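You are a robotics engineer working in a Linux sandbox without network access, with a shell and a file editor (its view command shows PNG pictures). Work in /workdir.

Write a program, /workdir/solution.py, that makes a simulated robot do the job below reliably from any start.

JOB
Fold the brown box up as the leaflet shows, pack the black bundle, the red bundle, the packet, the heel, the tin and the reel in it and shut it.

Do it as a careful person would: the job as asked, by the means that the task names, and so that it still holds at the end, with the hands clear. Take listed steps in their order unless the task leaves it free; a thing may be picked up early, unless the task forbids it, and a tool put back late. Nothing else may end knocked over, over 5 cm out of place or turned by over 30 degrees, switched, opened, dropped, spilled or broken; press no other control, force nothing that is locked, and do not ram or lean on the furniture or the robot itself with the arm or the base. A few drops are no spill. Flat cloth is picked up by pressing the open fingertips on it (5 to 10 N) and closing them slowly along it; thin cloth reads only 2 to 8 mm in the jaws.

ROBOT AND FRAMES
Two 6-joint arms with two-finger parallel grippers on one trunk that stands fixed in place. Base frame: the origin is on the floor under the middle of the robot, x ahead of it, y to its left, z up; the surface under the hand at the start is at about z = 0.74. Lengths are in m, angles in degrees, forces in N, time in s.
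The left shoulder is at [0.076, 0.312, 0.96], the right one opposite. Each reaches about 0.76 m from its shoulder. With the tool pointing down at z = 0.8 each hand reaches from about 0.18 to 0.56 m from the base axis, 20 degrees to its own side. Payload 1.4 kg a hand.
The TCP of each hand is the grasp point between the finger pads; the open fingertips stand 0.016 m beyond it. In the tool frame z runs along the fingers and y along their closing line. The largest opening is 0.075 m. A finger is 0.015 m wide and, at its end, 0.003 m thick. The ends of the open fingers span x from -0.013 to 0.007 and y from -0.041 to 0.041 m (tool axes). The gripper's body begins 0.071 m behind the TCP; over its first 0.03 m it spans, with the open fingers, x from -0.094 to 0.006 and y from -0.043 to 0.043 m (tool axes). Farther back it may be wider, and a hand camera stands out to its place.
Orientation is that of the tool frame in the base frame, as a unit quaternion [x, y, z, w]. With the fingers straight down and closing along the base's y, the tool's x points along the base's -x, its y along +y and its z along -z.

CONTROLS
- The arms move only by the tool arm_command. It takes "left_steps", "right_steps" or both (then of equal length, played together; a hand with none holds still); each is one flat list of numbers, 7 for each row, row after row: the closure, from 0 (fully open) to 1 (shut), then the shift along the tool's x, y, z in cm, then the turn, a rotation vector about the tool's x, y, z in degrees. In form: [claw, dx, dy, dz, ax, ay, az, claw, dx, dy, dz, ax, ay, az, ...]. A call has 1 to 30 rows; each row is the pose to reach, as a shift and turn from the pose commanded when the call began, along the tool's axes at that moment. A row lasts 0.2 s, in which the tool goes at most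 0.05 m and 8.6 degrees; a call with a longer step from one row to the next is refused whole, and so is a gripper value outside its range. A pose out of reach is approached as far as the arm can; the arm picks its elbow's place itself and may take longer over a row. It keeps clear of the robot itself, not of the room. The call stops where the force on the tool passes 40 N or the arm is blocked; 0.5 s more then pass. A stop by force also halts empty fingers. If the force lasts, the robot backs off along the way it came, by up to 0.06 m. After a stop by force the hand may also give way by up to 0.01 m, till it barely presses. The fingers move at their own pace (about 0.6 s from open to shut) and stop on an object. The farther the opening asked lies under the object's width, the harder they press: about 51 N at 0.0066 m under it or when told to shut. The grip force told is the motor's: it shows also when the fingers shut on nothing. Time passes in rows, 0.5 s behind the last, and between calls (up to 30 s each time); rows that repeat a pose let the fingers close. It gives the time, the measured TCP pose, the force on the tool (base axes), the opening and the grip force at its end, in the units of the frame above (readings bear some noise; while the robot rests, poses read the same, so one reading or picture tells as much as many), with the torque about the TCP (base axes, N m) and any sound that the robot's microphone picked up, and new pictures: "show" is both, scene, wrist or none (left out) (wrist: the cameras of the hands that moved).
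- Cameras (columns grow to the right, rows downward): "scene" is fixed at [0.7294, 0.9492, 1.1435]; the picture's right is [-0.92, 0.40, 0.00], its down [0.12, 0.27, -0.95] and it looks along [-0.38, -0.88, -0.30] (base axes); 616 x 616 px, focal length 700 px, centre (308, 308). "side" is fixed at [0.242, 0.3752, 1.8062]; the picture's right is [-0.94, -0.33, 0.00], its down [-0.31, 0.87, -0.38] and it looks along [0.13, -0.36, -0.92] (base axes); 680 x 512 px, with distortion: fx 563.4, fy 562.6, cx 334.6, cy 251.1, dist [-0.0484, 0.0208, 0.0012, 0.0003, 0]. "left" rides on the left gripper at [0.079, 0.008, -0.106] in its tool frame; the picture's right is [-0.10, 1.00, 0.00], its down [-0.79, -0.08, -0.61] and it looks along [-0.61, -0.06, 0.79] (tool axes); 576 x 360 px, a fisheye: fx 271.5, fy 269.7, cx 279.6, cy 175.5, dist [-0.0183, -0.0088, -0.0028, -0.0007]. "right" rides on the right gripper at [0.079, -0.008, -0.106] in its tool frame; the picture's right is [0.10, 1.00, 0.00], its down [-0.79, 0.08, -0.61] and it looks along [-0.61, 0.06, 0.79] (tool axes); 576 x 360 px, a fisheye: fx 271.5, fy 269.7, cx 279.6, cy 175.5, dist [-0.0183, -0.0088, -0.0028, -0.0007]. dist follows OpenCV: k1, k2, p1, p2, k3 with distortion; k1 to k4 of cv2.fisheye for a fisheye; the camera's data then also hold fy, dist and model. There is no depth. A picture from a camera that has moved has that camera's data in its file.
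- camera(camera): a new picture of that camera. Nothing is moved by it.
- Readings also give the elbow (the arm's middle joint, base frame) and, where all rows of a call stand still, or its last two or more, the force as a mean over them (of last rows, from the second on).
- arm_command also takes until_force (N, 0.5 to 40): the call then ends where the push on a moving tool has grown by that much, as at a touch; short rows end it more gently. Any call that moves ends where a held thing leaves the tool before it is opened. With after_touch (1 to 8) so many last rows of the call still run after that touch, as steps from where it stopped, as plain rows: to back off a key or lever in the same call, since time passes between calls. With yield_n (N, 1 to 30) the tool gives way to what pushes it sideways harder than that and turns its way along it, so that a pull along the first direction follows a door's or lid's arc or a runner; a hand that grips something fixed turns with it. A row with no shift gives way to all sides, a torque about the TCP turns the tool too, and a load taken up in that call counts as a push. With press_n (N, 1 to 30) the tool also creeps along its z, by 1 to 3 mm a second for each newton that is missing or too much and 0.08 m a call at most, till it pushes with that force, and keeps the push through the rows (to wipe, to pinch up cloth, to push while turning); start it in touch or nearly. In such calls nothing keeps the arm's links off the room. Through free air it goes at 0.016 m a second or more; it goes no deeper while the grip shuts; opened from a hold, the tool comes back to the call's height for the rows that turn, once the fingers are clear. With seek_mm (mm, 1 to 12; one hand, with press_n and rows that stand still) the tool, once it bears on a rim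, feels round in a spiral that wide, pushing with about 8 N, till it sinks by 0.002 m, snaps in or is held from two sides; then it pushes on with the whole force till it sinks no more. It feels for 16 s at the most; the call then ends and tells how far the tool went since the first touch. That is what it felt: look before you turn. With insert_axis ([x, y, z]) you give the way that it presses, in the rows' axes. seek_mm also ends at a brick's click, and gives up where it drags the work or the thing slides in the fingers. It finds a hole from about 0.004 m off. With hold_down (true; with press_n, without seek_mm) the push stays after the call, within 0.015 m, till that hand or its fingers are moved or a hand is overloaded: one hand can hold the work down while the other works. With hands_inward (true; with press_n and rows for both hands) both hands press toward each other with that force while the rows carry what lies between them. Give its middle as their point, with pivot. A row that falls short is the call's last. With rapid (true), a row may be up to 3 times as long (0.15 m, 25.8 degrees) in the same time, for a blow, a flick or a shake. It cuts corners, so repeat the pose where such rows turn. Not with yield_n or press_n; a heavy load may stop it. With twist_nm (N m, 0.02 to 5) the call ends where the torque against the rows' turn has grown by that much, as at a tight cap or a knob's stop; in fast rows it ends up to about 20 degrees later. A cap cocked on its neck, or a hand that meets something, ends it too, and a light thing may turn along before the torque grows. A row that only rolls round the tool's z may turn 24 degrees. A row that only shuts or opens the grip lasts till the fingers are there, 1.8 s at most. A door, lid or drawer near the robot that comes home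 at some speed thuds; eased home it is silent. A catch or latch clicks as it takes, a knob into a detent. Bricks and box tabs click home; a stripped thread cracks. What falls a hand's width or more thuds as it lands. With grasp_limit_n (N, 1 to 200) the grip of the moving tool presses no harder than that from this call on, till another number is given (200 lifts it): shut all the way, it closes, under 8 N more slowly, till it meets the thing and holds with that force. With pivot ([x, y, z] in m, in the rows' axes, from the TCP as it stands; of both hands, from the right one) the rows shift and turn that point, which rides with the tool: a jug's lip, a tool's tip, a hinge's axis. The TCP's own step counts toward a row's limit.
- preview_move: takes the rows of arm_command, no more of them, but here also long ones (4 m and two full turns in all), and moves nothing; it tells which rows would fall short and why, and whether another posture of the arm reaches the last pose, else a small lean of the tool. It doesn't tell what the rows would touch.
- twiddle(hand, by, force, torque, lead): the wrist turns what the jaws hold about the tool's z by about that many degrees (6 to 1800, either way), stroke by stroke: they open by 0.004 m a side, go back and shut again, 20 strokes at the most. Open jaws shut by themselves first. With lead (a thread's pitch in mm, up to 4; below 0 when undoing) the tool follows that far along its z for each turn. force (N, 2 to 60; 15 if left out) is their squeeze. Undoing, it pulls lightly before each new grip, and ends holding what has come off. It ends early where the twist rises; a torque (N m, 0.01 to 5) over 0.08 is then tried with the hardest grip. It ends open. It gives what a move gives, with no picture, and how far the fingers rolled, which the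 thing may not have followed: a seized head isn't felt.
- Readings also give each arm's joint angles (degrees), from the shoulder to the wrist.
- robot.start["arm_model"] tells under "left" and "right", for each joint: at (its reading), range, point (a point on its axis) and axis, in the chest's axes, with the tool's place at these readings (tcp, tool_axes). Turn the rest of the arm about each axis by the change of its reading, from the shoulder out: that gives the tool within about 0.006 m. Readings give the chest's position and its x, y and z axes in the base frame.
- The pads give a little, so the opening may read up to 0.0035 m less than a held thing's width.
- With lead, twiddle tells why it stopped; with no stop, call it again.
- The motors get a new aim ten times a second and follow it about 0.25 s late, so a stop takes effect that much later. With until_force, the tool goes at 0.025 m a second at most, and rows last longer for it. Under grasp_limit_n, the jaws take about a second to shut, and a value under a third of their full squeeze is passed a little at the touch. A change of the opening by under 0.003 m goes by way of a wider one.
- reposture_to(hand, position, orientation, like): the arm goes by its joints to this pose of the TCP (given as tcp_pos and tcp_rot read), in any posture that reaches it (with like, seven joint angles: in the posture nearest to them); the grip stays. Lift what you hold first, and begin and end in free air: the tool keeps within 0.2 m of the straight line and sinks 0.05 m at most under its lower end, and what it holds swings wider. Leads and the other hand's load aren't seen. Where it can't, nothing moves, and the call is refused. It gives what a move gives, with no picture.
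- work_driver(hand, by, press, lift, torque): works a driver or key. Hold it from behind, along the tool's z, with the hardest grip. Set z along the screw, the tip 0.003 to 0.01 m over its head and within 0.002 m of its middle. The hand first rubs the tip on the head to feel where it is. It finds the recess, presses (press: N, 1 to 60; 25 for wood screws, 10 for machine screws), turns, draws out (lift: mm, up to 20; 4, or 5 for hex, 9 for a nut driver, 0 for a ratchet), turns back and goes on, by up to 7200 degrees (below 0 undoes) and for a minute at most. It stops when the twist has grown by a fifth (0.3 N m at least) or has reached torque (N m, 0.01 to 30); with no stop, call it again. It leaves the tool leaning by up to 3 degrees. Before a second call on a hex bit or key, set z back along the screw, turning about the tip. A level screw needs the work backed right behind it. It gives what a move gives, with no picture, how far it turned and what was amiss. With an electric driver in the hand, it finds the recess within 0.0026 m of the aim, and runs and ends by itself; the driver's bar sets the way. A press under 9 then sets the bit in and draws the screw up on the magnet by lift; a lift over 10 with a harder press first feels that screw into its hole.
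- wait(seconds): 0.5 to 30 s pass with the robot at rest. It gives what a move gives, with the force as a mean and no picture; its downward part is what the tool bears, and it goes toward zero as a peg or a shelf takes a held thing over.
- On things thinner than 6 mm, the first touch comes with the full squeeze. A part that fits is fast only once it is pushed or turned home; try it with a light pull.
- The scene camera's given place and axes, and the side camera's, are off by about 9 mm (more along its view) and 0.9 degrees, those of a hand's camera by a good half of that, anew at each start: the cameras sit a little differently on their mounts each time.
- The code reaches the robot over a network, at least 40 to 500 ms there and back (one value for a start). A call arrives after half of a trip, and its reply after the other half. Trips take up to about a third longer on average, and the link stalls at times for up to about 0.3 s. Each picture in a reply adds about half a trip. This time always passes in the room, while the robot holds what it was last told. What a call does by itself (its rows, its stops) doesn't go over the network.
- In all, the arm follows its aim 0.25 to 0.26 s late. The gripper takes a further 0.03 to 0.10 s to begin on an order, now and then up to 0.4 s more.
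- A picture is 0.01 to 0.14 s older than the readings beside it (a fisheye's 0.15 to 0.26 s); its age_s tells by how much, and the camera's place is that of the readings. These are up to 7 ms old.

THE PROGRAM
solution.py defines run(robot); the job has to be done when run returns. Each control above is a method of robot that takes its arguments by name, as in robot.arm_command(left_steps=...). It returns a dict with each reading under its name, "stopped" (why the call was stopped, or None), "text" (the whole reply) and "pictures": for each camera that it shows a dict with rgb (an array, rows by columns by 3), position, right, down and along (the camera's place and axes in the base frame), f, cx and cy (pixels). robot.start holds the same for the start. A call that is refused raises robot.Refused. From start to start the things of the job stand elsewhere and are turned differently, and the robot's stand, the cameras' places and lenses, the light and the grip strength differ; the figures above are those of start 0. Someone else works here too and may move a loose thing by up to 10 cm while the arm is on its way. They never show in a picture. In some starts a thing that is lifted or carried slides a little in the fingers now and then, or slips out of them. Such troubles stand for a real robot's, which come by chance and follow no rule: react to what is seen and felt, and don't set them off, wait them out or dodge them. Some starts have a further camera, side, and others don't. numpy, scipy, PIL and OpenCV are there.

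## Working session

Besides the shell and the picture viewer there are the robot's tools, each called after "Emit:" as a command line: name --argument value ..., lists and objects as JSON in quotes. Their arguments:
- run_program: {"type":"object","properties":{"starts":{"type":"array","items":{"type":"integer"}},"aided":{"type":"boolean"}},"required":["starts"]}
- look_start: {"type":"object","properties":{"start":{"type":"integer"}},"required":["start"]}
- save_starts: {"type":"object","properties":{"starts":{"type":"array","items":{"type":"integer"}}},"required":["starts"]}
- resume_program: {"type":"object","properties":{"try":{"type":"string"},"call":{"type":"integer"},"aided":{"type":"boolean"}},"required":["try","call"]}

Start 0 reads:
time_s: 0.0
left_tcp_pos: [0.3192, 0.5271, 0.9517]
left_tcp_rot: [-0.007, 1.0, 0.006, 0.001]
left_force: [-0.3, 0.2, 0.2]
left_ft_torque: [0.01, 0.05, 0.02]
left_finger_gap: 0.075
left_grasp_force: 0.1
left_joint angles: [-36.6, 23.5, 0.0, 82.6, 73.5, 90.5, -35.9]
left_elbow: [0.1588, 0.3753, 1.2021]
right_tcp_pos: [0.2953, -0.1529, 1.0224]
right_tcp_rot: [-0.006, 1.0, 0.005, -0.003]
right_force: [-0.3, -0.1, -0.1]
right_ft_torque: [-0.01, 0.0, 0.0]
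right_finger_gap: 0.0749
right_grasp_force: 0.1
right_joint angles: [27.5, 10.3, 0.0, 83.7, 86.0, 89.4, 26.9]
right_elbow: [0.1202, -0.2696, 1.2204]
chest position: [-0.0, -0.0001, 0.96]
chest axes: [[1.0, 0.0004, 0.0], [-0.0004, 1.0, 0.0], [0.0, 0.0, 1.0]]
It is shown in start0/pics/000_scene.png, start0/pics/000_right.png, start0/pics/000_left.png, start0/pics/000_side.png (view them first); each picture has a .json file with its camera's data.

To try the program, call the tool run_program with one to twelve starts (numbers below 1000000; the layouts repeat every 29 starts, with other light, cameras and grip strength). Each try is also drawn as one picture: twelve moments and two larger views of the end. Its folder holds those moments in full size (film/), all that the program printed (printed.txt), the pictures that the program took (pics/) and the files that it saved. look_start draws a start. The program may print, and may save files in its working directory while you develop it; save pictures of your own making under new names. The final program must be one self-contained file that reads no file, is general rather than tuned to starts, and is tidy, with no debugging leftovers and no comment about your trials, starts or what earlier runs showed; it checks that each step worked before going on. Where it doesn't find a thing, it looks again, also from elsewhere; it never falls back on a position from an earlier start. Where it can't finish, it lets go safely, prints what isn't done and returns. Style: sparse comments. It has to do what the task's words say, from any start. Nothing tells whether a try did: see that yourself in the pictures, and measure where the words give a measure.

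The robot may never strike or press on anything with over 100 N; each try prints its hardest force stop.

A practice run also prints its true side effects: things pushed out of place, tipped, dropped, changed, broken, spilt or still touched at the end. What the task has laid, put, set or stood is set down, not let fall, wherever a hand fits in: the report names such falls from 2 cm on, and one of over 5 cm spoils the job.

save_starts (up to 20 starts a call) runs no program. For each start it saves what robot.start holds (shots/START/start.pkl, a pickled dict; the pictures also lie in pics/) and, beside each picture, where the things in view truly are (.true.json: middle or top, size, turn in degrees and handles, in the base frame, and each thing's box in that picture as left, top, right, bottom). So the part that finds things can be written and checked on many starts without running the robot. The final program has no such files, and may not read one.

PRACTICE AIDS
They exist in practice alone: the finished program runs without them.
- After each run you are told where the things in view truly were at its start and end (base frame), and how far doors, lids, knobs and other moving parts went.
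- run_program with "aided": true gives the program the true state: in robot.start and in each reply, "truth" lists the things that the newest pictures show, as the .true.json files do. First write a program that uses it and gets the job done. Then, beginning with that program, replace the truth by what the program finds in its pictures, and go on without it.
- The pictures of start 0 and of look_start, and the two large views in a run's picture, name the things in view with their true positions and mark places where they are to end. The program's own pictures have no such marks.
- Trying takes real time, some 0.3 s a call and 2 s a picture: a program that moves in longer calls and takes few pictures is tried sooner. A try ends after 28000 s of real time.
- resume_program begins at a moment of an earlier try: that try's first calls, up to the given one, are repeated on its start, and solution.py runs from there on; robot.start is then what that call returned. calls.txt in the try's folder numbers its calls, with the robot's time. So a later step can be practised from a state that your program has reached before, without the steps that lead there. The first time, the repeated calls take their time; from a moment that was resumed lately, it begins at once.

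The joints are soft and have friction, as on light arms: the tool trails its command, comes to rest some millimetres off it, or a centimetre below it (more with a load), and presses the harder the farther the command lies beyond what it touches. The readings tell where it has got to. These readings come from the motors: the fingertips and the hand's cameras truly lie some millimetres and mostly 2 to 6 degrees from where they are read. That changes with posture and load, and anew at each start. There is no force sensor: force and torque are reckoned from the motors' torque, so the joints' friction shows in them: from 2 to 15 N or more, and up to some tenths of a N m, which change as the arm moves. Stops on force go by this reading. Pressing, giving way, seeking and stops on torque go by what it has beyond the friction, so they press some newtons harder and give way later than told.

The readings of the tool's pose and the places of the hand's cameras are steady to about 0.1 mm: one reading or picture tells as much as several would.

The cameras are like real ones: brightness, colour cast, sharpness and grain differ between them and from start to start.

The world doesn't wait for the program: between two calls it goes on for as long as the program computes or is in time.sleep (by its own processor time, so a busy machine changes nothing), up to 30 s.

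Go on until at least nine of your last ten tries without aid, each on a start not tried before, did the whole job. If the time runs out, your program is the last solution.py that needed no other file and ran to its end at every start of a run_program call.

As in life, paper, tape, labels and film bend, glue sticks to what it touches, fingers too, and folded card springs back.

```bash
cd /workdir; ls -laR . | head -50; for f in start0/pics/*.json; do echo $f; cat $f; echo; done; nproc; free -g; python3 --version
```

```text
.:
total 16
drwxr-xr-x  4 agent agent 4096 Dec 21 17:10 .
drwxr-xr-x 22 root  root  4096 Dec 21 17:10 ..
drwxr-xr-x  2 agent agent 4096 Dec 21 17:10 pics
drwxr-xr-x  3 agent agent 4096 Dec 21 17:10 start0

./pics:
total 8
drwxr-xr-x 2 agent agent 4096 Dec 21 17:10 .
drwxr-xr-x 4 agent agent 4096 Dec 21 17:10 ..

./start0:
total 12
drwxr-xr-x 3 agent agent 4096 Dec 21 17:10 .
drwxr-xr-x 4 agent agent 4096 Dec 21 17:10 ..
drwxr-xr-x 2 agent agent 4096 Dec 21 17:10 pics

./start0/pics:
total 1448
drwxr-xr-x 2 agent agent   4096 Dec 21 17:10 .
drwxr-xr-x 3 agent agent   4096 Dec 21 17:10 ..
-rw-r--r-- 1 agent agent    277 Jan  1  1970 000_left.json
-rw-r--r-- 1 agent agent 267685 Jan  1  1970 000_left.png
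-rw-r--r-- 1 agent agent    277 Jan  1  1970 000_right.json
-rw-r--r-- 1 agent agent 276943 Jan  1  1970 000_right.png
-rw-r--r-- 1 agent agent    196 Jan  1  1970 000_scene.json
-rw-r--r-- 1 agent agent 471494 Jan  1  1970 000_scene.png
-rw-r--r-- 1 agent agent    276 Jan  1  1970 000_side.json
-rw-r--r-- 1 agent agent 432085 Jan  1  1970 000_side.png
start0/pics/000_left.json
{"position": [0.239, 0.5319, 1.0576], "right": [0.0847, 0.9963, 0.0124], "down": [0.7872, -0.0746, 0.6121], "along": [0.6108, -0.0421, -0.7907], "f": 271.5, "cx": 279.6, "cy": 175.5, "fy": 269.7, "dist": [-0.0183, -0.0088, -0.0028, -0.0007], "model": "fisheye", "age_s": 0.155}
start0/pics/000_right.json
{"position": [0.2166, -0.1624, 1.1286], "right": [-0.1089, 0.9941, 0.0103], "down": [0.7896, 0.0801, 0.6083], "along": [0.6038, 0.0744, -0.7937], "f": 271.5, "cx": 279.6, "cy": 175.5, "fy": 269.7, "dist": [-0.0183, -0.0088, -0.0028, -0.0007], "model": "fisheye", "age_s": 0.24}
start0/pics/000_scene.json
{"position": [0.7294, 0.9492, 1.1435], "right": [-0.9187, 0.395, 0.0], "down": [0.1179, 0.2742, -0.9544], "along": [-0.377, -0.8768, -0.2985], "f": 699.5, "cx": 308.0, "cy": 308.0, "age_s": 0.077}
start0/pics/000_side.json
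{"position": [0.242, 0.3752, 1.8062], "right": [-0.9438, -0.3304, 0.0], "down": [-0.3056, 0.8729, -0.3805], "along": [0.1257, -0.3591, -0.9248], "f": 563.4, "cx": 334.6, "cy": 251.1, "fy": 562.6, "dist": [-0.0484, 0.0208, 0.0012, 0.0003, 0], "model": "radial", "age_s": 0.056}
2
               total        used        free      shared  buff/cache   available
Mem:               3           0           3           0           0           3
Swap:              0           0           0
Python 3.13.15
```

View /workdir/start0/pics/000_scene.png

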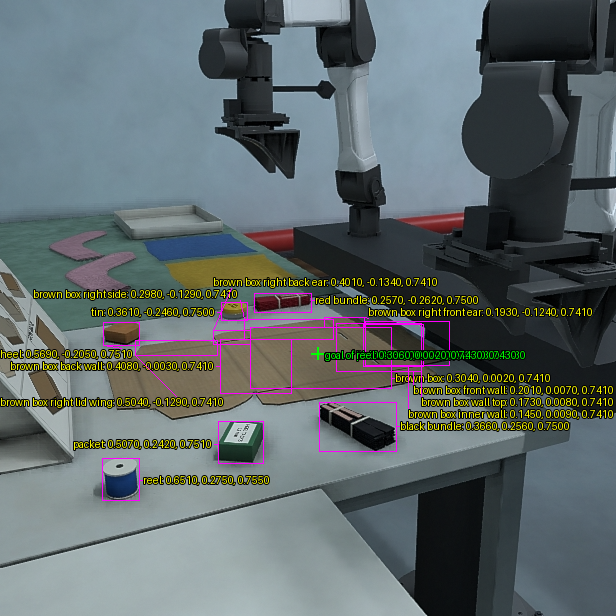

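View /workdir/start0/pics/000_side.png

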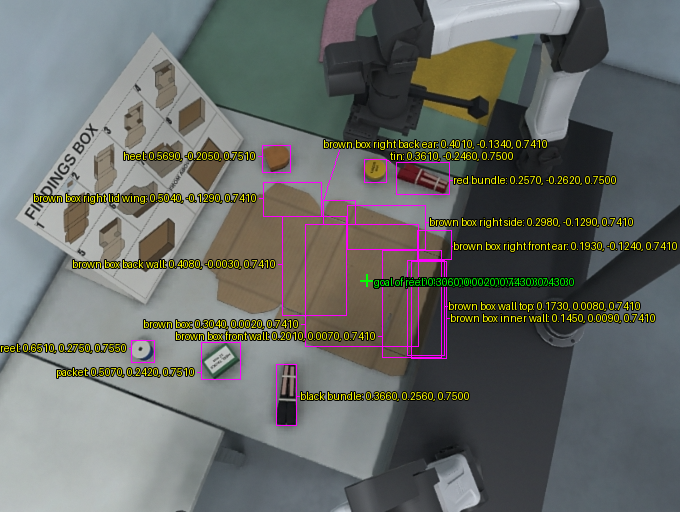

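View /workdir/start0/pics/000_left.png

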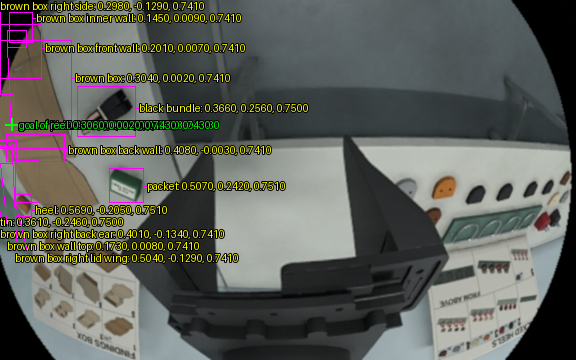

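View /workdir/start0/pics/000_right.png

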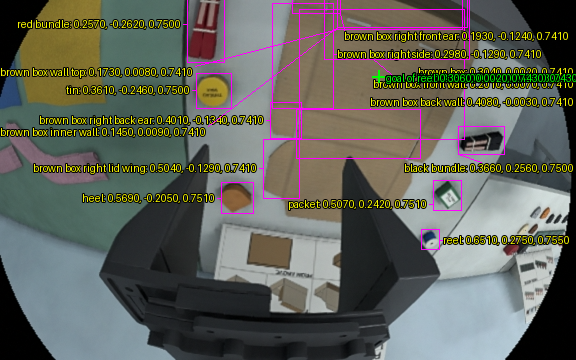

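Emit:
save_starts --starts '[0,1,2,3,4,5,6,7,8,9,10,11,12,13,14,15,16,17,18,19]'

```text
shots/0: start.pkl, pics/000_scene.true.json, pics/000_right.true.json, pics/000_left.true.json, pics/000_side.true.json
shots/1: start.pkl, pics/000_scene.true.json, pics/000_right.true.json, pics/000_left.true.json, pics/000_side.true.json
shots/2: start.pkl, pics/000_scene.true.json, pics/000_right.true.json, pics/000_left.true.json, pics/000_side.true.json
shots/3: start.pkl, pics/000_scene.true.json, pics/000_right.true.json, pics/000_left.true.json, pics/000_side.true.json
shots/4: start.pkl, pics/000_scene.true.json, pics/000_right.true.json, pics/000_left.true.json, pics/000_side.true.json
shots/5: start.pkl, pics/000_scene.true.json, pics/000_right.true.json, pics/000_left.true.json, pics/000_side.true.json
shots/6: start.pkl, pics/000_scene.true.json, pics/000_right.true.json, pics/000_left.true.json, pics/000_side.true.json
shots/7: start.pkl, pics/000_scene.true.json, pics/000_right.true.json, pics/000_left.true.json, pics/000_side.true.json
shots/8: start.pkl, pics/000_scene.true.json, pics/000_right.true.json, pics/000_left.true.json, pics/000_side.true.json
shots/9: start.pkl, pics/000_scene.true.json, pics/000_right.true.json, pics/000_left.true.json, pics/000_side.true.json
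shots/10: start.pkl, pics/000_scene.true.json, pics/000_right.true.json, pics/000_left.true.json, pics/000_side.true.json
shots/11: start.pkl, pics/000_scene.true.json, pics/000_right.true.json, pics/000_left.true.json, pics/000_side.true.json
shots/12: start.pkl, pics/000_scene.true.json, pics/000_right.true.json, pics/000_left.true.json, pics/000_side.true.json
shots/13: start.pkl, pics/000_scene.true.json, pics/000_right.true.json, pics/000_left.true.json, pics/000_side.true.json
shots/14: start.pkl, pics/000_scene.true.json, pics/000_right.true.json, pics/000_left.true.json, pics/000_side.true.json
shots/15: start.pkl, pics/000_scene.true.json, pics/000_right.true.json, pics/000_left.true.json, pics/000_side.true.json
shots/16: start.pkl, pics/000_scene.true.json, pics/000_right.true.json, pics/000_left.true.json, pics/000_side.true.json
shots/17: start.pkl, pics/000_scene.true.json, pics/000_right.true.json, pics/000_left.true.json, pics/000_side.true.json
shots/18: start.pkl, pics/000_scene.true.json, pics/000_right.true.json, pics/000_left.true.json, pics/000_side.true.json
shots/19: start.pkl, pics/000_scene.true.json, pics/000_right.true.json, pics/000_left.true.json, pics/000_side.true.json
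```

Emit:
save_starts --starts '[20,21,22,23,24,25,26,27,28]'

```text
shots/20: start.pkl, pics/000_scene.true.json, pics/000_right.true.json, pics/000_left.true.json, pics/000_side.true.json
shots/21: start.pkl, pics/000_scene.true.json, pics/000_right.true.json, pics/000_left.true.json, pics/000_side.true.json
shots/22: start.pkl, pics/000_scene.true.json, pics/000_right.true.json, pics/000_left.true.json, pics/000_side.true.json
shots/23: start.pkl, pics/000_scene.true.json, pics/000_right.true.json, pics/000_left.true.json, pics/000_side.true.json
shots/24: start.pkl, pics/000_scene.true.json, pics/000_right.true.json, pics/000_left.true.json, pics/000_side.true.json
shots/25: start.pkl, pics/000_scene.true.json, pics/000_right.true.json, pics/000_left.true.json, pics/000_side.true.json
shots/26: start.pkl, pics/000_scene.true.json, pics/000_right.true.json, pics/000_left.true.json, pics/000_side.true.json
shots/27: start.pkl, pics/000_scene.true.json, pics/000_right.true.json, pics/000_left.true.json, pics/000_side.true.json
shots/28: start.pkl, pics/000_scene.true.json, pics/000_right.true.json, pics/000_left.true.json, pics/000_side.true.json
```

```bash
cd /workdir; ls shots/0 shots/0/pics; cat shots/0/pics/000_side.true.json; echo; python3 -c "
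import pickle
s=pickle.load(open('shots/0/start.pkl','rb'))
for k,v in s.items():
    if k=='pictures':
        for c,p in v.items(): print(c,{a:(b if a!='rgb' else b.shape) for a,b in p.items()})
    else: print(k,v)
"; pip list 2>/dev/null
```

```text
shots/0:
pics
start.pkl

shots/0/pics:
000_left.json
000_left.png
000_left.true.json
000_right.json
000_right.png
000_right.true.json
000_scene.json
000_scene.png
000_scene.true.json
000_side.json
000_side.png
000_side.true.json
{"time_s": 0.0, "things": [{"name": "brown box", "centre": [0.304, 0.002, 0.741], "size": [0.213, 0.158, 0.003], "yaw": -93.0, "tilt": 0, "foot_top_z": [0.74, 0.743], "box": [305, 224, 418, 346]}, {"name": "black bundle", "centre": [0.366, 0.256, 0.75], "size": [0.036, 0.107, 0.02], "yaw": 17.0, "tilt": 0, "foot_top_z": [0.74, 0.76], "box": [276, 364, 296, 425]}, {"name": "brown box inside", "top": [0.306, 0.002, 0.743], "size": [0.186, 0.121], "yaw": -93.0}, {"name": "red bundle", "centre": [0.257, -0.262, 0.75], "size": [0.036, 0.107, 0.02], "yaw": -96.0, "tilt": 0, "foot_top_z": [0.74, 0.76], "box": [396, 162, 449, 194]}, {"name": "packet", "centre": [0.507, 0.242, 0.751], "size": [0.058, 0.04, 0.022], "yaw": 58.0, "tilt": 0, "foot_top_z": [0.74, 0.762], "box": [201, 342, 240, 379]}, {"name": "heel", "centre": [0.569, -0.205, 0.751], "size": [0.05, 0.052, 0.022], "yaw": -49.0, "tilt": 0, "foot_top_z": [0.74, 0.762], "box": [262, 145, 290, 172]}, {"name": "tin", "centre": [0.361, -0.246, 0.75], "size": [0.048, 0.048, 0.02], "yaw": -85.0, "tilt": 0, "foot_top_z": [0.74, 0.76], "box": [364, 159, 386, 182]}, {"name": "reel", "centre": [0.651, 0.275, 0.755], "size": [0.035, 0.035, 0.03], "yaw": 37.0, "tilt": 0, "foot_top_z": [0.74, 0.77], "box": [131, 340, 154, 362]}, {"name": "brown box right side",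 "centre": [0.298, -0.129, 0.741], "moves": "turns", "axis": [-1.0, 0.05, 0.0], "pivot": [0.299, -0.105, 0.741], "now": 0.0, "shut_open": [90.0, 0.0], "box": [347, 205, 425, 249]}, {"name": "brown box right front ear", "centre": [0.193, -0.124, 0.741], "handles": [[0.171, -0.119, 0.741]], "moves": "turns", "axis": [0.05, 1.0, 0.0], "pivot": [0.222, -0.126, 0.741], "now": -0.0, "shut_open": [90.0, 0.0], "box": [417, 230, 451, 259]}, {"name": "brown box right back ear", "centre": [0.401, -0.134, 0.741], "handles": [[0.422, -0.131, 0.741]], "moves": "turns", "axis": [-0.05, -1.0, 0.0], "pivot": [0.374, -0.134, 0.741], "now": 0.0, "shut_open": [90.0, 0.0], "box": [323, 200, 355, 224]}, {"name": "brown box front wall", "centre": [0.201, 0.007, 0.741], "moves": "turns", "axis": [0.05, 1.0, 0.0], "pivot": [0.225, 0.005, 0.741], "now": -0.0, "shut_open": [90.0, 0.0], "box": [382, 250, 441, 357]}, {"name": "brown box back wall", "centre": [0.408, -0.003, 0.741], "moves": "turns", "axis": [-0.05, -1.0, 0.0], "pivot": [0.383, -0.002, 0.741], "now": -0.0, "shut_open": [90.0, 0.0], "box": [282, 216, 346, 315]}, {"name": "brown box wall top", "centre": [0.173, 0.008, 0.741], "moves": "turns", "axis": [0.05, 1.0, 0.0], "pivot": [0.176, 0.008, 0.741], "now": -0.0, "shut_open": [90.0, 0.0], "box": [407, 260, 444, 355]}, {"name": "brown box right lid wing", "centre": [0.504, -0.129, 0.741], "handles": [[0.514, -0.143, 0.741]], "moves": "turns", "axis": [-1.0, 0.05, 0.0], "pivot": [0.502, -0.11, 0.741], "now": 0.0, "shut_open": [90.0, 0.0], "box": [263, 182, 321, 216]}, {"name": "brown box inner wall", "centre": [0.145, 0.009, 0.741], "handles": [[0.129, 0.01, 0.741]], "moves": "turns", "axis": [0.05, 1.0, 0.0], "pivot": [0.17, 0.008, 0.741], "now": -0.0, "shut_open": [90.0, 0.0], "box": [411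, 261, 446, 358]}]}
stopped None
text time_s: 0.0
left_tcp_pos: [0.3192, 0.5271, 0.9517]
left_tcp_rot: [-0.007, 1.0, 0.006, 0.001]
left_force: [-0.3, 0.2, 0.2]
left_ft_torque: [0.01, 0.05, 0.02]
left_finger_gap: 0.075
left_grasp_force: 0.1
left_joint angles: [-36.6, 23.5, 0.0, 82.6, 73.5, 90.5, -35.9]
left_elbow: [0.1588, 0.3753, 1.2021]
right_tcp_pos: [0.2953, -0.1529, 1.0224]
right_tcp_rot: [-0.006, 1.0, 0.005, -0.003]
right_force: [-0.3, -0.1, -0.1]
right_ft_torque: [-0.01, 0.0, 0.0]
right_finger_gap: 0.0749
right_grasp_force: 0.1
right_joint angles: [27.5, 10.3, 0.0, 83.7, 86.0, 89.4, 26.9]
right_elbow: [0.1202, -0.2696, 1.2204]
chest position: [-0.0, -0.0001, 0.96]
chest axes: [[1.0, 0.0004, 0.0], [-0.0004, 1.0, 0.0], [0.0, 0.0, 1.0]]
time_s 0.0
left_tcp_pos [0.3192, 0.5271, 0.9517]
left_tcp_rot [-0.007, 1.0, 0.006, 0.001]
left_force [-0.3, 0.2, 0.2]
left_ft_torque [0.01, 0.05, 0.02]
left_finger_gap 0.075
left_grasp_force 0.1
left_joint angles [-36.6, 23.5, 0.0, 82.6, 73.5, 90.5, -35.9]
left_elbow [0.1588, 0.3753, 1.2021]
right_tcp_pos [0.2953, -0.1529, 1.0224]
right_tcp_rot [-0.006, 1.0, 0.005, -0.003]
right_force [-0.3, -0.1, -0.1]
right_ft_torque [-0.01, 0.0, 0.0]
right_finger_gap 0.0749
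right_grasp_force 0.1
right_joint angles [27.5, 10.3, 0.0, 83.7, 86.0, 89.4, 26.9]
right_elbow [0.1202, -0.2696, 1.2204]
chest position [-0.0, -0.0001, 0.96]
chest axes [[1.0, 0.0004, 0.0], [-0.0004, 1.0, 0.0], [0.0, 0.0, 1.0]]
scene {'position': array([0.7294, 0.9492, 1.1435]), 'right': array([-0.9187,  0.395 ,  0.    ]), 'down': array([ 0.1179,  0.2742, -0.9544]), 'along': array([-0.377 , -0.8768, -0.2985]), 'f': 699.5, 'cx': 308.0, 'cy': 308.0, 'age_s': 0.077, 'rgb': (616, 616, 3)}
right {'position': array([ 0.2166, -0.1624,  1.1286]), 'right': array([-0.1089,  0.9941,  0.0103]), 'down': array([0.7896, 0.0801, 0.6083]), 'along': array([ 0.6038,  0.0744, -0.7937]), 'f': 271.5, 'cx': 279.6, 'cy': 175.5, 'fy': 269.7, 'dist': array([-0.0183, -0.0088, -0.0028, -0.0007]), 'model': 'fisheye', 'age_s': 0.24, 'rgb': (360, 576, 3)}
left {'position': array([0.239 , 0.5319, 1.0576]), 'right': array([0.0847, 0.9963, 0.0124]), 'down': array([ 0.7872, -0.0746,  0.6121]), 'along': array([ 0.6108, -0.0421, -0.7907]), 'f': 271.5, 'cx': 279.6, 'cy': 175.5, 'fy': 269.7, 'dist': array([-0.0183, -0.0088, -0.0028, -0.0007]), 'model': 'fisheye', 'age_s': 0.155, 'rgb': (360, 576, 3)}
side {'position': array([0.242 , 0.3752, 1.8062]), 'right': array([-0.9438, -0.3304,  0.    ]), 'down': array([-0.3056,  0.8729, -0.3805]), 'along': array([ 0.1257, -0.3591, -0.9248]), 'f': 563.4, 'cx': 334.6, 'cy': 251.1, 'fy': 562.6, 'dist': array([-0.0484,  0.0208,  0.0012,  0.0003,  0.    ]), 'model': 'radial', 'age_s': 0.056, 'rgb': (512, 680, 3)}
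arm_model {'left': {'at': [-36.62, 23.46, 0.0, 82.6, 73.47, 90.52, -35.88], 'range': [[-148.0, 173.0], [-88.0, 118.0], [0.0, 0.0], [2.0, 175.0], [-88.0, 88.0], [2.0, 178.0], [-118.0, 118.0]], 'point': [[0.06, 0.3, -0.0409], [0.0761, 0.3119, 0.0], [0.0761, 0.3119, 0.0], [0.1604, 0.3746, 0.2422], [0.3627, 0.525, 0.232], [0.3949, 0.5489, 0.1584], [0.3632, 0.5258, 0.1227]], 'axis': [[0.0, 0.0, -1.0], [-0.5965, 0.8026, 0.0], [0.0, 0.0, 0.0], [-0.5965, 0.8026, 0.0], [-0.5965, 0.8026, 0.0], [0.8026, 0.5965, 0.0081], [-0.0011, -0.0121, 0.9999]], 'slides': [False, False, False, False, False, False, False], 'tcp': [0.3194, 0.5268, -0.0083], 'tool_axes': [[-0.9999, -0.0131, -0.0012], [-0.0131, 0.9998, 0.0121], [0.0011, 0.0121, -0.9999]]}, 'right': {'at': [27.52, 10.31, 0.0, 83.71, 86.02, 89.36, 26.85], 'range': [[-148.0, 173.0], [-88.0, 118.0], [0.0, 0.0], [2.0, 175.0], [-88.0, 88.0], [2.0, 178.0], [-118.0, 118.0]], 'point': [[0.06, -0.3, -0.0409], [0.0777, -0.2907, 0.0], [0.0777, -0.2907, 0.0], [0.1196, -0.2689, 0.2597], [0.3401, -0.1541, 0.3025], [0.3751, -0.1359, 0.2284], [0.3399, -0.1538, 0.1932]], 'axis': [[0.0, 0.0, 1.0], [-0.462, 0.8869, 0.0], [0.0, 0.0, 0.0], [-0.462, 0.8869, 0.0], [-0.462, 0.8869, 0.0], [-0.8869, -0.462, 0.0006], [-0.0057, 0.0096, -0.9999]], 'slides': [False, False, False, False, False, False, False], 'tcp': [0.2951, -0.153, 0.0624], 'tool_axes': [[-0.9999, -0.0116, 0.0056], [-0.0116, 0.9999, 0.0097], [-0.0057, 0.0096, -0.9999]]}}
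```

```bash
cd /workdir; python3 -c "
from PIL import Image
for c in ['side','scene','right','left']:
    im=Image.open(f'shots/0/pics/000_{c}.png'); im=im.resize((im.width*2,im.height*2),Image.LANCZOS); im.save(f'/tmp/{c}.png')
"; python3 - <<'E'
import json,glob
for s in range(29):
    d={}
    for f in glob.glob(f'/workdir/shots/{s}/pics/*.true.json'):
        for t in json.load(open(f))['things']: d[t['name']]=t
    print(s,len(glob.glob(f'/workdir/shots/{s}/pics/*.true.json')),[(n,d[n]['centre'],d[n]['yaw'],d[n]['size']) for n in d if n=='brown box'])
    print('    ',[(n,d[n]['centre'][:2],d[n]['yaw']) for n in d if not n.startswith('brown box')])
print(d.keys())
E
```

```text
0 4 [('brown box', [0.304, 0.002, 0.741], -93.0, [0.213, 0.158, 0.003])]
     [('black bundle', [0.366, 0.256], 17.0), ('red bundle', [0.257, -0.262], -96.0), ('packet', [0.507, 0.242], 58.0), ('heel', [0.569, -0.205], -49.0), ('tin', [0.361, -0.246], -85.0), ('reel', [0.651, 0.275], 37.0)]
1 4 [('brown box', [0.348, -0.038, 0.741], -92.0, [0.213, 0.158, 0.003])]
     [('black bundle', [0.369, 0.207], -24.0), ('red bundle', [0.331, -0.277], -60.0), ('packet', [0.477, 0.202], 97.0), ('heel', [0.486, -0.264], 123.0), ('tin', [0.668, -0.215], 133.0), ('reel', [0.226, 0.195], -160.0)]
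2 4 [('brown box', [0.409, 0.034, 0.741], -59.0, [0.213, 0.158, 0.003])]Traceback (most recent call last):
  File "<stdin>", line 7, in <module>
KeyError: 'yaw'
```

View /tmp/side.png

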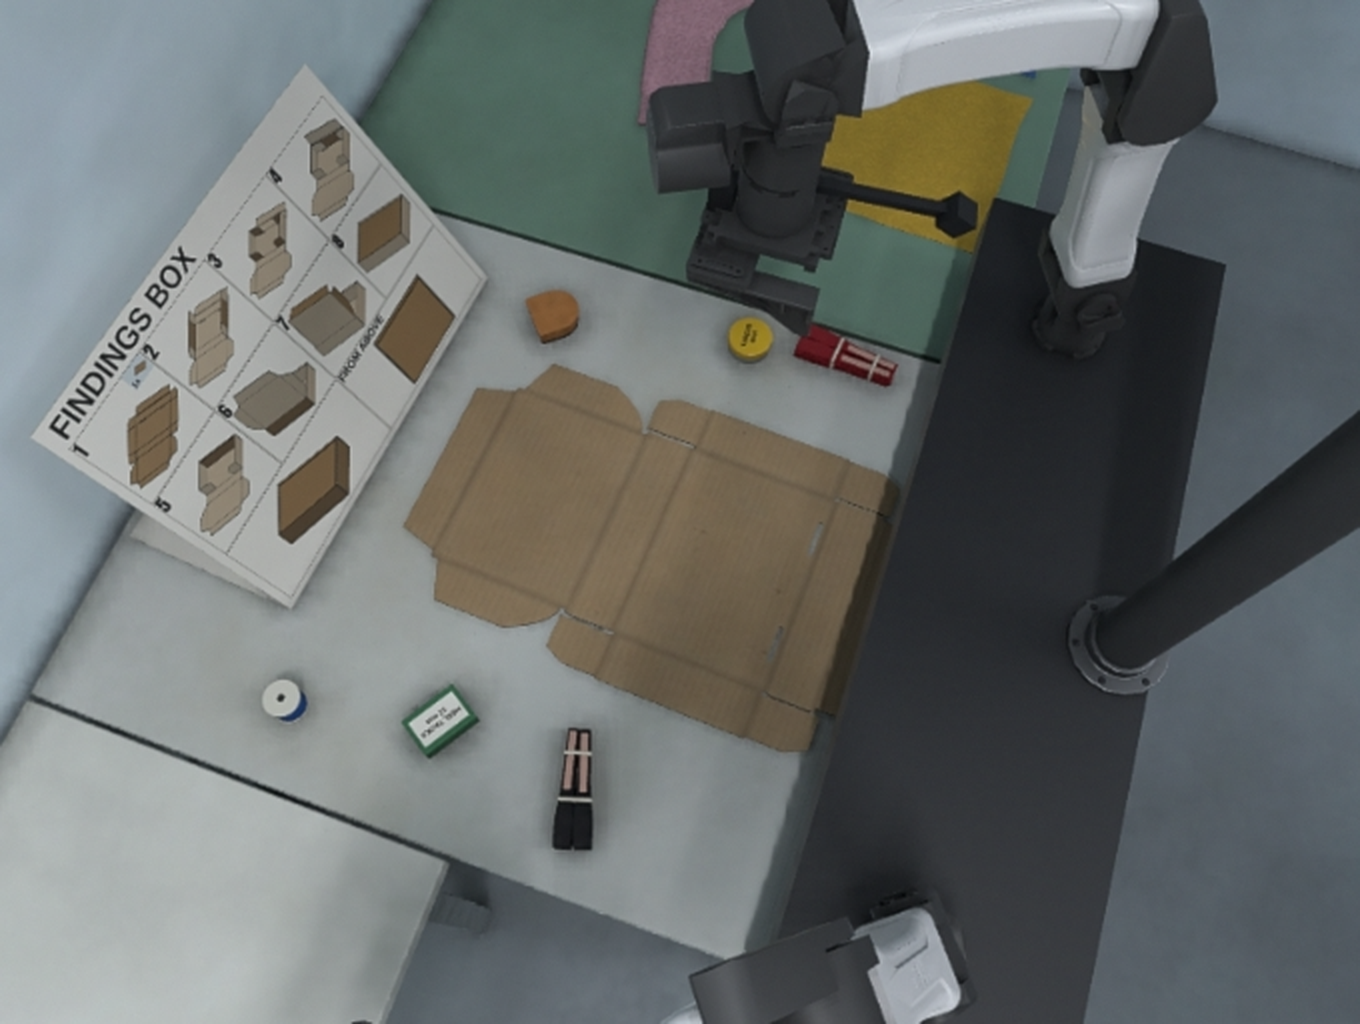

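View /tmp/scene.png

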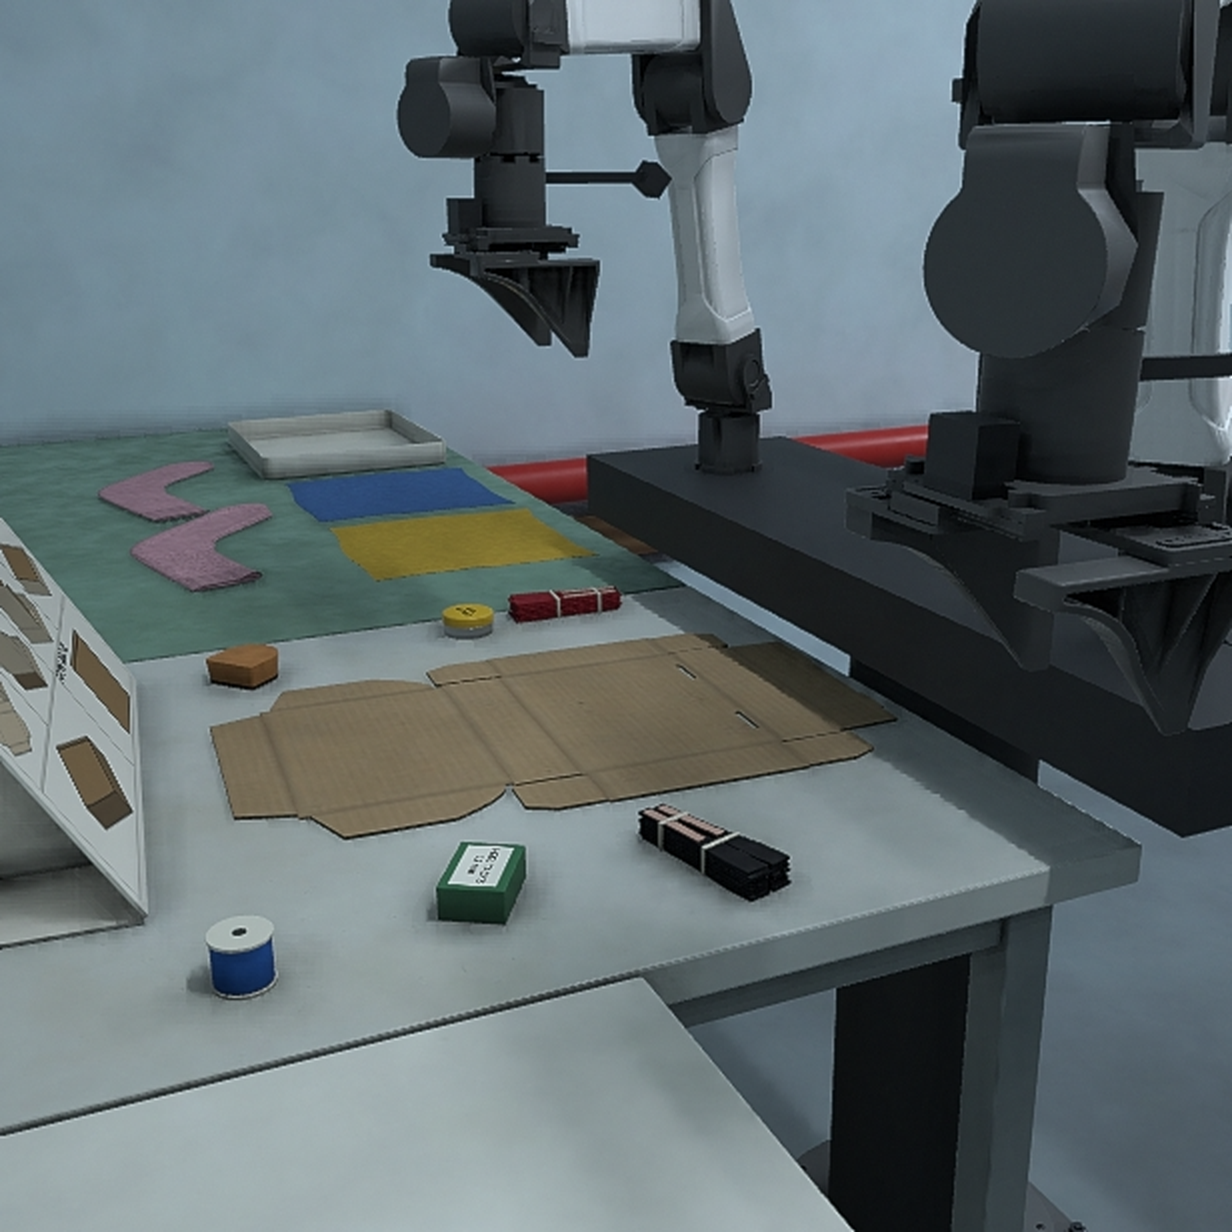

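View /tmp/right.png

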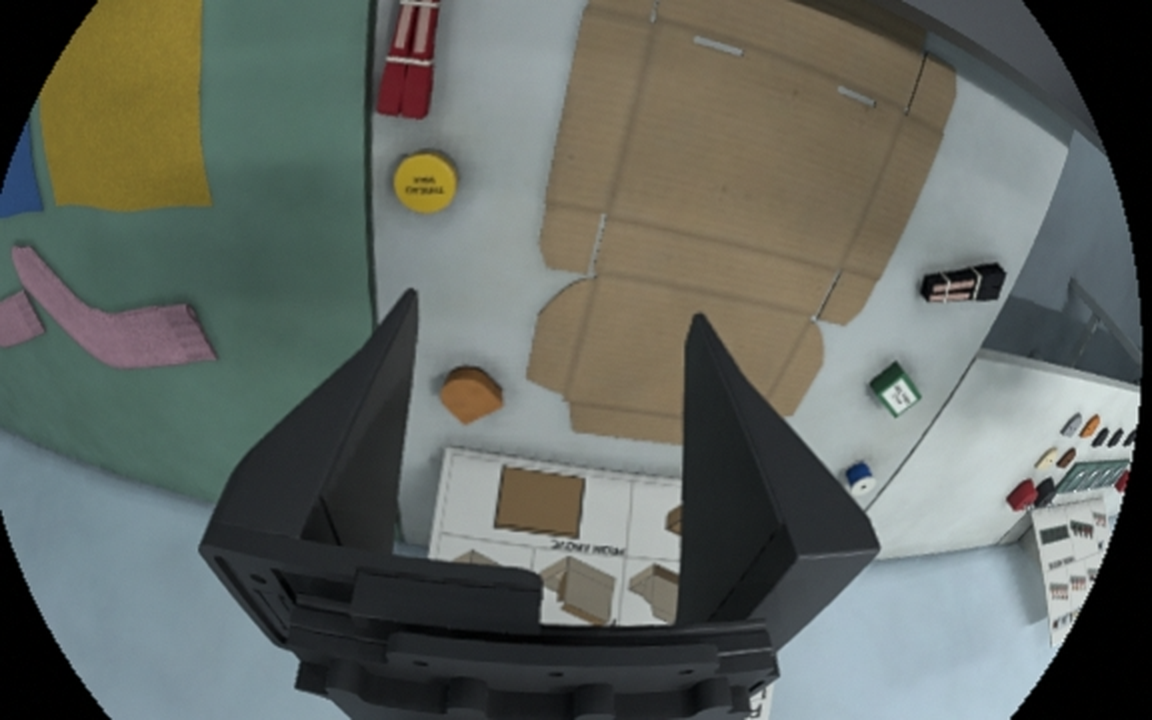

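```bash
cd /workdir; python3 - <<'E'
import json,glob
allnames=set()
for s in range(29):
    d={}
    for f in glob.glob(f'/workdir/shots/{s}/pics/*.true.json'):
        for t in json.load(open(f))['things']: d[t['name']]=t
    allnames|=set(d)
    print(s,len(glob.glob(f'/workdir/shots/{s}/pics/*.true.json')),[(n,d[n]['centre'],d[n]['yaw'],d[n]['size']) for n in d if n=='brown box'])
    print('    ',[(n,d[n].get('centre',[0,0])[:2],d[n].get('yaw')) for n in d if not n.startswith('brown box')])
print(allnames)
E
python3 - <<'E'
from PIL import Image
import os
for cam,w,h in [('side',340,256),('scene',308,308)]:
    ims=[]
    M=Image.new('RGB',(w*6,h*5))
    for s in range(29):
        f=f'/workdir/shots/{s}/pics/000_{cam}.png'
        if os.path.exists(f):
            M.paste(Image.open(f).resize((w,h)),((s%6)*w,(s//6)*h))
    M.save(f'/tmp/all_{cam}.png')
E
```

```text
0 4 [('brown box', [0.304, 0.002, 0.741], -93.0, [0.213, 0.158, 0.003])]
     [('black bundle', [0.366, 0.256], 17.0), ('red bundle', [0.257, -0.262], -96.0), ('packet', [0.507, 0.242], 58.0), ('heel', [0.569, -0.205], -49.0), ('tin', [0.361, -0.246], -85.0), ('reel', [0.651, 0.275], 37.0)]
1 4 [('brown box', [0.348, -0.038, 0.741], -92.0, [0.213, 0.158, 0.003])]
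     [('black bundle', [0.369, 0.207], -24.0), ('red bundle', [0.331, -0.277], -60.0), ('packet', [0.477, 0.202], 97.0), ('heel', [0.486, -0.264], 123.0), ('tin', [0.668, -0.215], 133.0), ('reel', [0.226, 0.195], -160.0)]
2 4 [('brown box', [0.409, 0.034, 0.741], -59.0, [0.213, 0.158, 0.003])]
     [('black bundle', [0.325, 0.266], -65.0), ('red bundle', [0.308, -0.223], -178.0), ('packet', [0.697, 0.256], -81.0), ('heel', [0.626, -0.196], 1.0), ('tin', [0.503, -0.239], -160.0), ('reel', [0.445, 0.285], 174.0), ('yellow duster', [0.373, -0.576], None)]
3 4 [('brown box', [0.411, 0.011, 0.741], -93.0, [0.213, 0.158, 0.003])]
     [('black bundle', [0.309, 0.258], 128.0), ('red bundle', [0.468, -0.204], -97.0), ('packet', [0.59, 0.291], 161.0), ('heel', [0.656, -0.191], 92.0), ('tin', [0.458, -0.277], 123.0), ('reel', [0.407, 0.279], 87.0), ('yellow duster', [0.373, -0.577], None), ('pink sock', [0.64, -0.682], None)]
4 4 [('brown box', [0.391, 0.046, 0.741], -108.0, [0.213, 0.158, 0.003])]
     [('black bundle', [0.586, 0.332], 157.0), ('red bundle', [0.274, -0.235], 85.0), ('packet', [0.477, 0.256], -82.0), ('heel', [0.649, -0.241], -158.0), ('tin', [0.277, -0.151], 81.0), ('reel', [0.566, 0.236], -17.0)]
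5 4 [('brown box', [0.436, 0.003, 0.741], -88.0, [0.213, 0.158, 0.003])]
     [('black bundle', [0.379, 0.231], 108.0), ('red bundle', [0.507, -0.283], -92.0), ('packet', [0.653, 0.272], 150.0), ('heel', [0.398, -0.201], 15.0), ('tin', [0.621, -0.209], 122.0), ('reel', [0.538, 0.238], -24.0), ('yellow duster', [0.373, -0.626], None), ('grey heel lift', [0.642, 0.68], -94.0), ('orange heel lift', [0.641, 0.765], -83.0)]
6 4 [('brown box', [0.373, -0.061, 0.741], -88.0, [0.213, 0.158, 0.003])]
     [('black bundle', [0.293, 0.175], 0.0), ('red bundle', [0.227, -0.31], -134.0), ('packet', [0.394, 0.253], 173.0), ('heel', [0.452, -0.282], 110.0), ('tin', [0.352, -0.281], 88.0), ('reel', [0.513, 0.194], -148.0), ('yellow duster', [0.273, -0.626], None)]
7 4 [('brown box', [0.41, -0.048, 0.741], -116.0, [0.213, 0.158, 0.003])]
     [('black bundle', [0.661, 0.072], -74.0), ('red bundle', [0.295, -0.308], -157.0), ('packet', [0.394, 0.188], -21.0), ('heel', [0.389, -0.306], -108.0), ('tin', [0.665, -0.325], 37.0), ('reel', [0.206, 0.162], -60.0)]
8 4 [('brown box', [0.443, 0.048, 0.741], -100.0, [0.213, 0.158, 0.003])]
     [('black bundle', [0.405, 0.285], -174.0), ('red bundle', [0.336, -0.185], -158.0), ('packet', [0.651, 0.292], -171.0), ('heel', [0.562, -0.177], 20.0), ('tin', [0.492, -0.254], -101.0), ('reel', [0.29, 0.241], -53.0)]
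9 4 [('brown box', [0.355, -0.056, 0.741], -94.0, [0.213, 0.158, 0.003])]
     [('black bundle', [0.336, 0.173], 136.0), ('red bundle', [0.378, -0.323], 112.0), ('packet', [0.484, 0.18], -13.0), ('heel', [0.636, -0.261], -64.0), ('tin', [0.271, -0.297], -88.0), ('reel', [0.588, 0.133], 116.0)]
10 4 [('brown box', [0.392, 0.04, 0.741], -90.0, [0.213, 0.158, 0.003])]
     [('black bundle', [0.257, 0.29], 21.0), ('red bundle', [0.434, -0.251], -116.0), ('packet', [0.478, 0.25], 163.0), ('heel', [0.68, -0.226], 73.0), ('tin', [0.585, -0.205], -2.0), ('reel', [0.565, 0.24], 147.0), ('yellow duster', [0.373, -0.577], None), ('pink sock', [0.64, -0.682], None)]
11 4 [('brown box', [0.445, -0.01, 0.741], -90.0, [0.213, 0.158, 0.003])]
     [('black bundle', [0.456, 0.185], -95.0), ('red bundle', [0.347, -0.236], -147.0), ('packet', [0.728, 0.161], -18.0), ('heel', [0.566, -0.228], -13.0), ('tin', [0.74, -0.229], 52.0), ('reel', [0.549, 0.257], -16.0), ('yellow duster', [0.423, -0.627], None)]
12 4 [('brown box', [0.421, -0.015, 0.741], -104.0, [0.213, 0.158, 0.003])]
     [('black bundle', [0.346, 0.269], 101.0), ('red bundle', [0.406, -0.342], 6.0), ('packet', [0.383, 0.193], -18.0), ('heel', [0.567, -0.279], 172.0), ('tin', [0.67, -0.284], -42.0), ('reel', [0.65, 0.134], 91.0), ('yellow duster', [0.373, -0.626], None)]
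13 4 [('brown box', [0.316, 0.055, 0.741], -98.0, [0.213, 0.158, 0.003])]
     [('black bundle', [0.276, 0.274], -156.0), ('red bundle', [0.614, -0.212], 37.0), ('packet', [0.55, 0.284], 4.0), ('heel', [0.493, -0.164], -13.0), ('tin', [0.34, -0.16], 156.0), ('reel', [0.508, 0.22], -61.0), ('yellow duster', [0.273, -0.577], None), ('pink sock', [0.54, -0.682], None)]
14 4 [('brown box', [0.372, -0.05, 0.741], -87.0, [0.213, 0.158, 0.003])]
     [('black bundle', [0.31, 0.175], 49.0), ('red bundle', [0.593, -0.351], 178.0), ('packet', [0.531, 0.132], 16.0), ('heel', [0.513, -0.257], 14.0), ('tin', [0.375, -0.325], 39.0), ('reel', [0.673, 0.118], 134.0), ('yellow duster', [0.323, -0.677], None), ('grey heel lift', [0.592, 0.63], -94.0)]
15 4 [('brown box', [0.429, 0.04, 0.741], -71.0, [0.213, 0.158, 0.003])]
     [('black bundle', [0.402, 0.248], -75.0), ('red bundle', [0.337, -0.251], -146.0), ('packet', [0.665, 0.266], 84.0), ('heel', [0.657, -0.288], -134.0), ('tin', [0.532, -0.221], -89.0), ('reel', [0.27, 0.283], 126.0), ('yellow duster', [0.373, -0.577], None), ('pink sock', [0.64, -0.682], None), ('grey heel lift', [0.642, 0.73], -94.0)]
16 4 [('brown box', [0.378, 0.051, 0.741], -115.0, [0.213, 0.158, 0.003])]
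     [('black bundle', [0.308, 0.275], 93.0), ('red bundle', [0.253, -0.228], 2.0), ('packet', [0.546, 0.288], -146.0), ('heel', [0.356, -0.232], 143.0), ('tin', [0.466, -0.216], 68.0), ('reel', [0.622, 0.232], -2.0)]
17 4 [('brown box', [0.411, 0.011, 0.741], -87.0, [0.213, 0.158, 0.003])]
     [('black bundle', [0.266, 0.263], 41.0), ('red bundle', [0.258, -0.293], -11.0), ('packet', [0.618, 0.263], 145.0), ('heel', [0.47, -0.18], 151.0), ('tin', [0.417, -0.29], -37.0), ('reel', [0.458, 0.259], -71.0)]
18 4 [('brown box', [0.401, 0.035, 0.741], -90.0, [0.213, 0.158, 0.003])]
     [('black bundle', [0.337, 0.253], -79.0), ('red bundle', [0.407, -0.203], -132.0), ('packet', [0.611, 0.238], 54.0), ('heel', [0.647, -0.169], -62.0), ('tin', [0.517, -0.188], -142.0), ('reel', [0.312, 0.315], 93.0), ('yellow duster', [0.373, -0.577], None)]
19 4 [('brown box', [0.377, -0.077, 0.741], -73.0, [0.213, 0.158, 0.003])]
     [('black bundle', [0.255, 0.158], 124.0), ('red bundle', [0.264, -0.337], 143.0), ('packet', [0.587, 0.159], -19.0), ('heel', [0.612, -0.233], -81.0), ('tin', [0.554, -0.32], 46.0), ('reel', [0.39, 0.211], -130.0)]
20 4 [('brown box', [0.375, -0.068, 0.741], -100.0, [0.213, 0.158, 0.003])]
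     [('black bundle', [0.246, 0.162], 114.0), ('red bundle', [0.286, -0.375], 101.0), ('packet', [0.429, 0.123], -164.0), ('heel', [0.511, -0.302], -174.0), ('tin', [0.307, -0.296], -68.0), ('reel', [0.423, 0.192], -59.0)]
21 4 [('brown box', [0.394, -0.002, 0.741], -96.0, [0.213, 0.158, 0.003])]
     [('black bundle', [0.225, 0.202], 173.0), ('red bundle', [0.304, -0.284], -173.0), ('packet', [0.641, 0.213], -156.0), ('heel', [0.625, -0.238], -136.0), ('tin', [0.526, -0.244], 45.0), ('reel', [0.408, 0.204], 3.0), ('grey heel lift', [0.592, 0.68], -94.0)]
22 4 [('brown box', [0.391, -0.047, 0.741], -94.0, [0.213, 0.158, 0.003])]
     [('black bundle', [0.272, 0.169], -15.0), ('red bundle', [0.296, -0.266], -85.0), ('packet', [0.543, 0.166], -111.0), ('heel', [0.657, -0.324], 26.0), ('tin', [0.445, -0.31], 157.0), ('reel', [0.409, 0.185], -126.0), ('yellow duster', [0.323, -0.677], None)]
23 4 [('brown box', [0.429, -0.105, 0.741], -91.0, [0.213, 0.158, 0.003])]
     [('black bundle', [0.298, 0.128], 73.0), ('red bundle', [0.415, -0.344], -152.0), ('packet', [0.61, 0.076], -44.0), ('heel', [0.277, -0.389], -169.0), ('tin', [0.661, -0.352], 41.0), ('reel', [0.472, 0.095], 97.0)]
24 4 [('brown box', [0.415, 0.074, 0.741], -76.0, [0.213, 0.158, 0.003])]
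     [('black bundle', [0.276, 0.288], -34.0), ('red bundle', [0.341, -0.175], -180.0), ('packet', [0.5, 0.29], -10.0), ('heel', [0.636, -0.108], 171.0), ('tin', [0.53, -0.162], -157.0), ('reel', [0.613, 0.323], 99.0), ('yellow duster', [0.373, -0.577], None)]
25 4 [('brown box', [0.388, -0.047, 0.741], -106.0, [0.213, 0.158, 0.003])]
     [('black bundle', [0.23, 0.19], 12.0), ('red bundle', [0.362, -0.312], 141.0), ('packet', [0.479, 0.174], 108.0), ('heel', [0.523, -0.315], 99.0), ('tin', [0.236, -0.285], -116.0), ('reel', [0.379, 0.213], -145.0)]
26 4 [('brown box', [0.406, -0.028, 0.741], -101.0, [0.213, 0.158, 0.003])]
     [('black bundle', [0.429, 0.219], 16.0), ('red bundle', [0.321, -0.332], 29.0), ('packet', [0.626, 0.212], 66.0), ('heel', [0.586, -0.272], -37.0), ('tin', [0.326, -0.212], 145.0), ('reel', [0.509, 0.167], -103.0)]
27 4 [('brown box', [0.444, -0.017, 0.741], -90.0, [0.213, 0.158, 0.003])]
     [('black bundle', [0.445, 0.208], 82.0), ('red bundle', [0.499, -0.265], -137.0), ('packet', [0.607, 0.19], 28.0), ('heel', [0.639, -0.229], 125.0), ('tin', [0.317, -0.231], -1.0), ('reel', [0.568, 0.263], -81.0)]
28 4 [('brown box', [0.367, -0.025, 0.741], -79.0, [0.213, 0.158, 0.003])]
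     [('black bundle', [0.287, 0.164], -75.0), ('red bundle', [0.392, -0.278], -81.0), ('packet', [0.504, 0.191], 41.0), ('heel', [0.639, -0.21], -147.0), ('tin', [0.542, -0.226], 41.0), ('reel', [0.255, 0.233], -164.0), ('yellow duster', [0.323, -0.627], None)]
{'brown box left side', 'reel', 'brown box front wall', 'heel', 'brown box right lid wing', 'brown box inner wall', 'brown box left lid wing', 'brown box left back ear', 'brown box', 'tin', 'brown box left front ear', 'black bundle', 'brown box back wall', 'brown box lid', 'grey heel lift', 'brown box right back ear', 'brown box right front ear', 'red bundle', 'brown box inside', 'packet', 'brown box right side', 'orange heel lift', 'brown box wall top', 'yellow duster', 'pink sock'}
```

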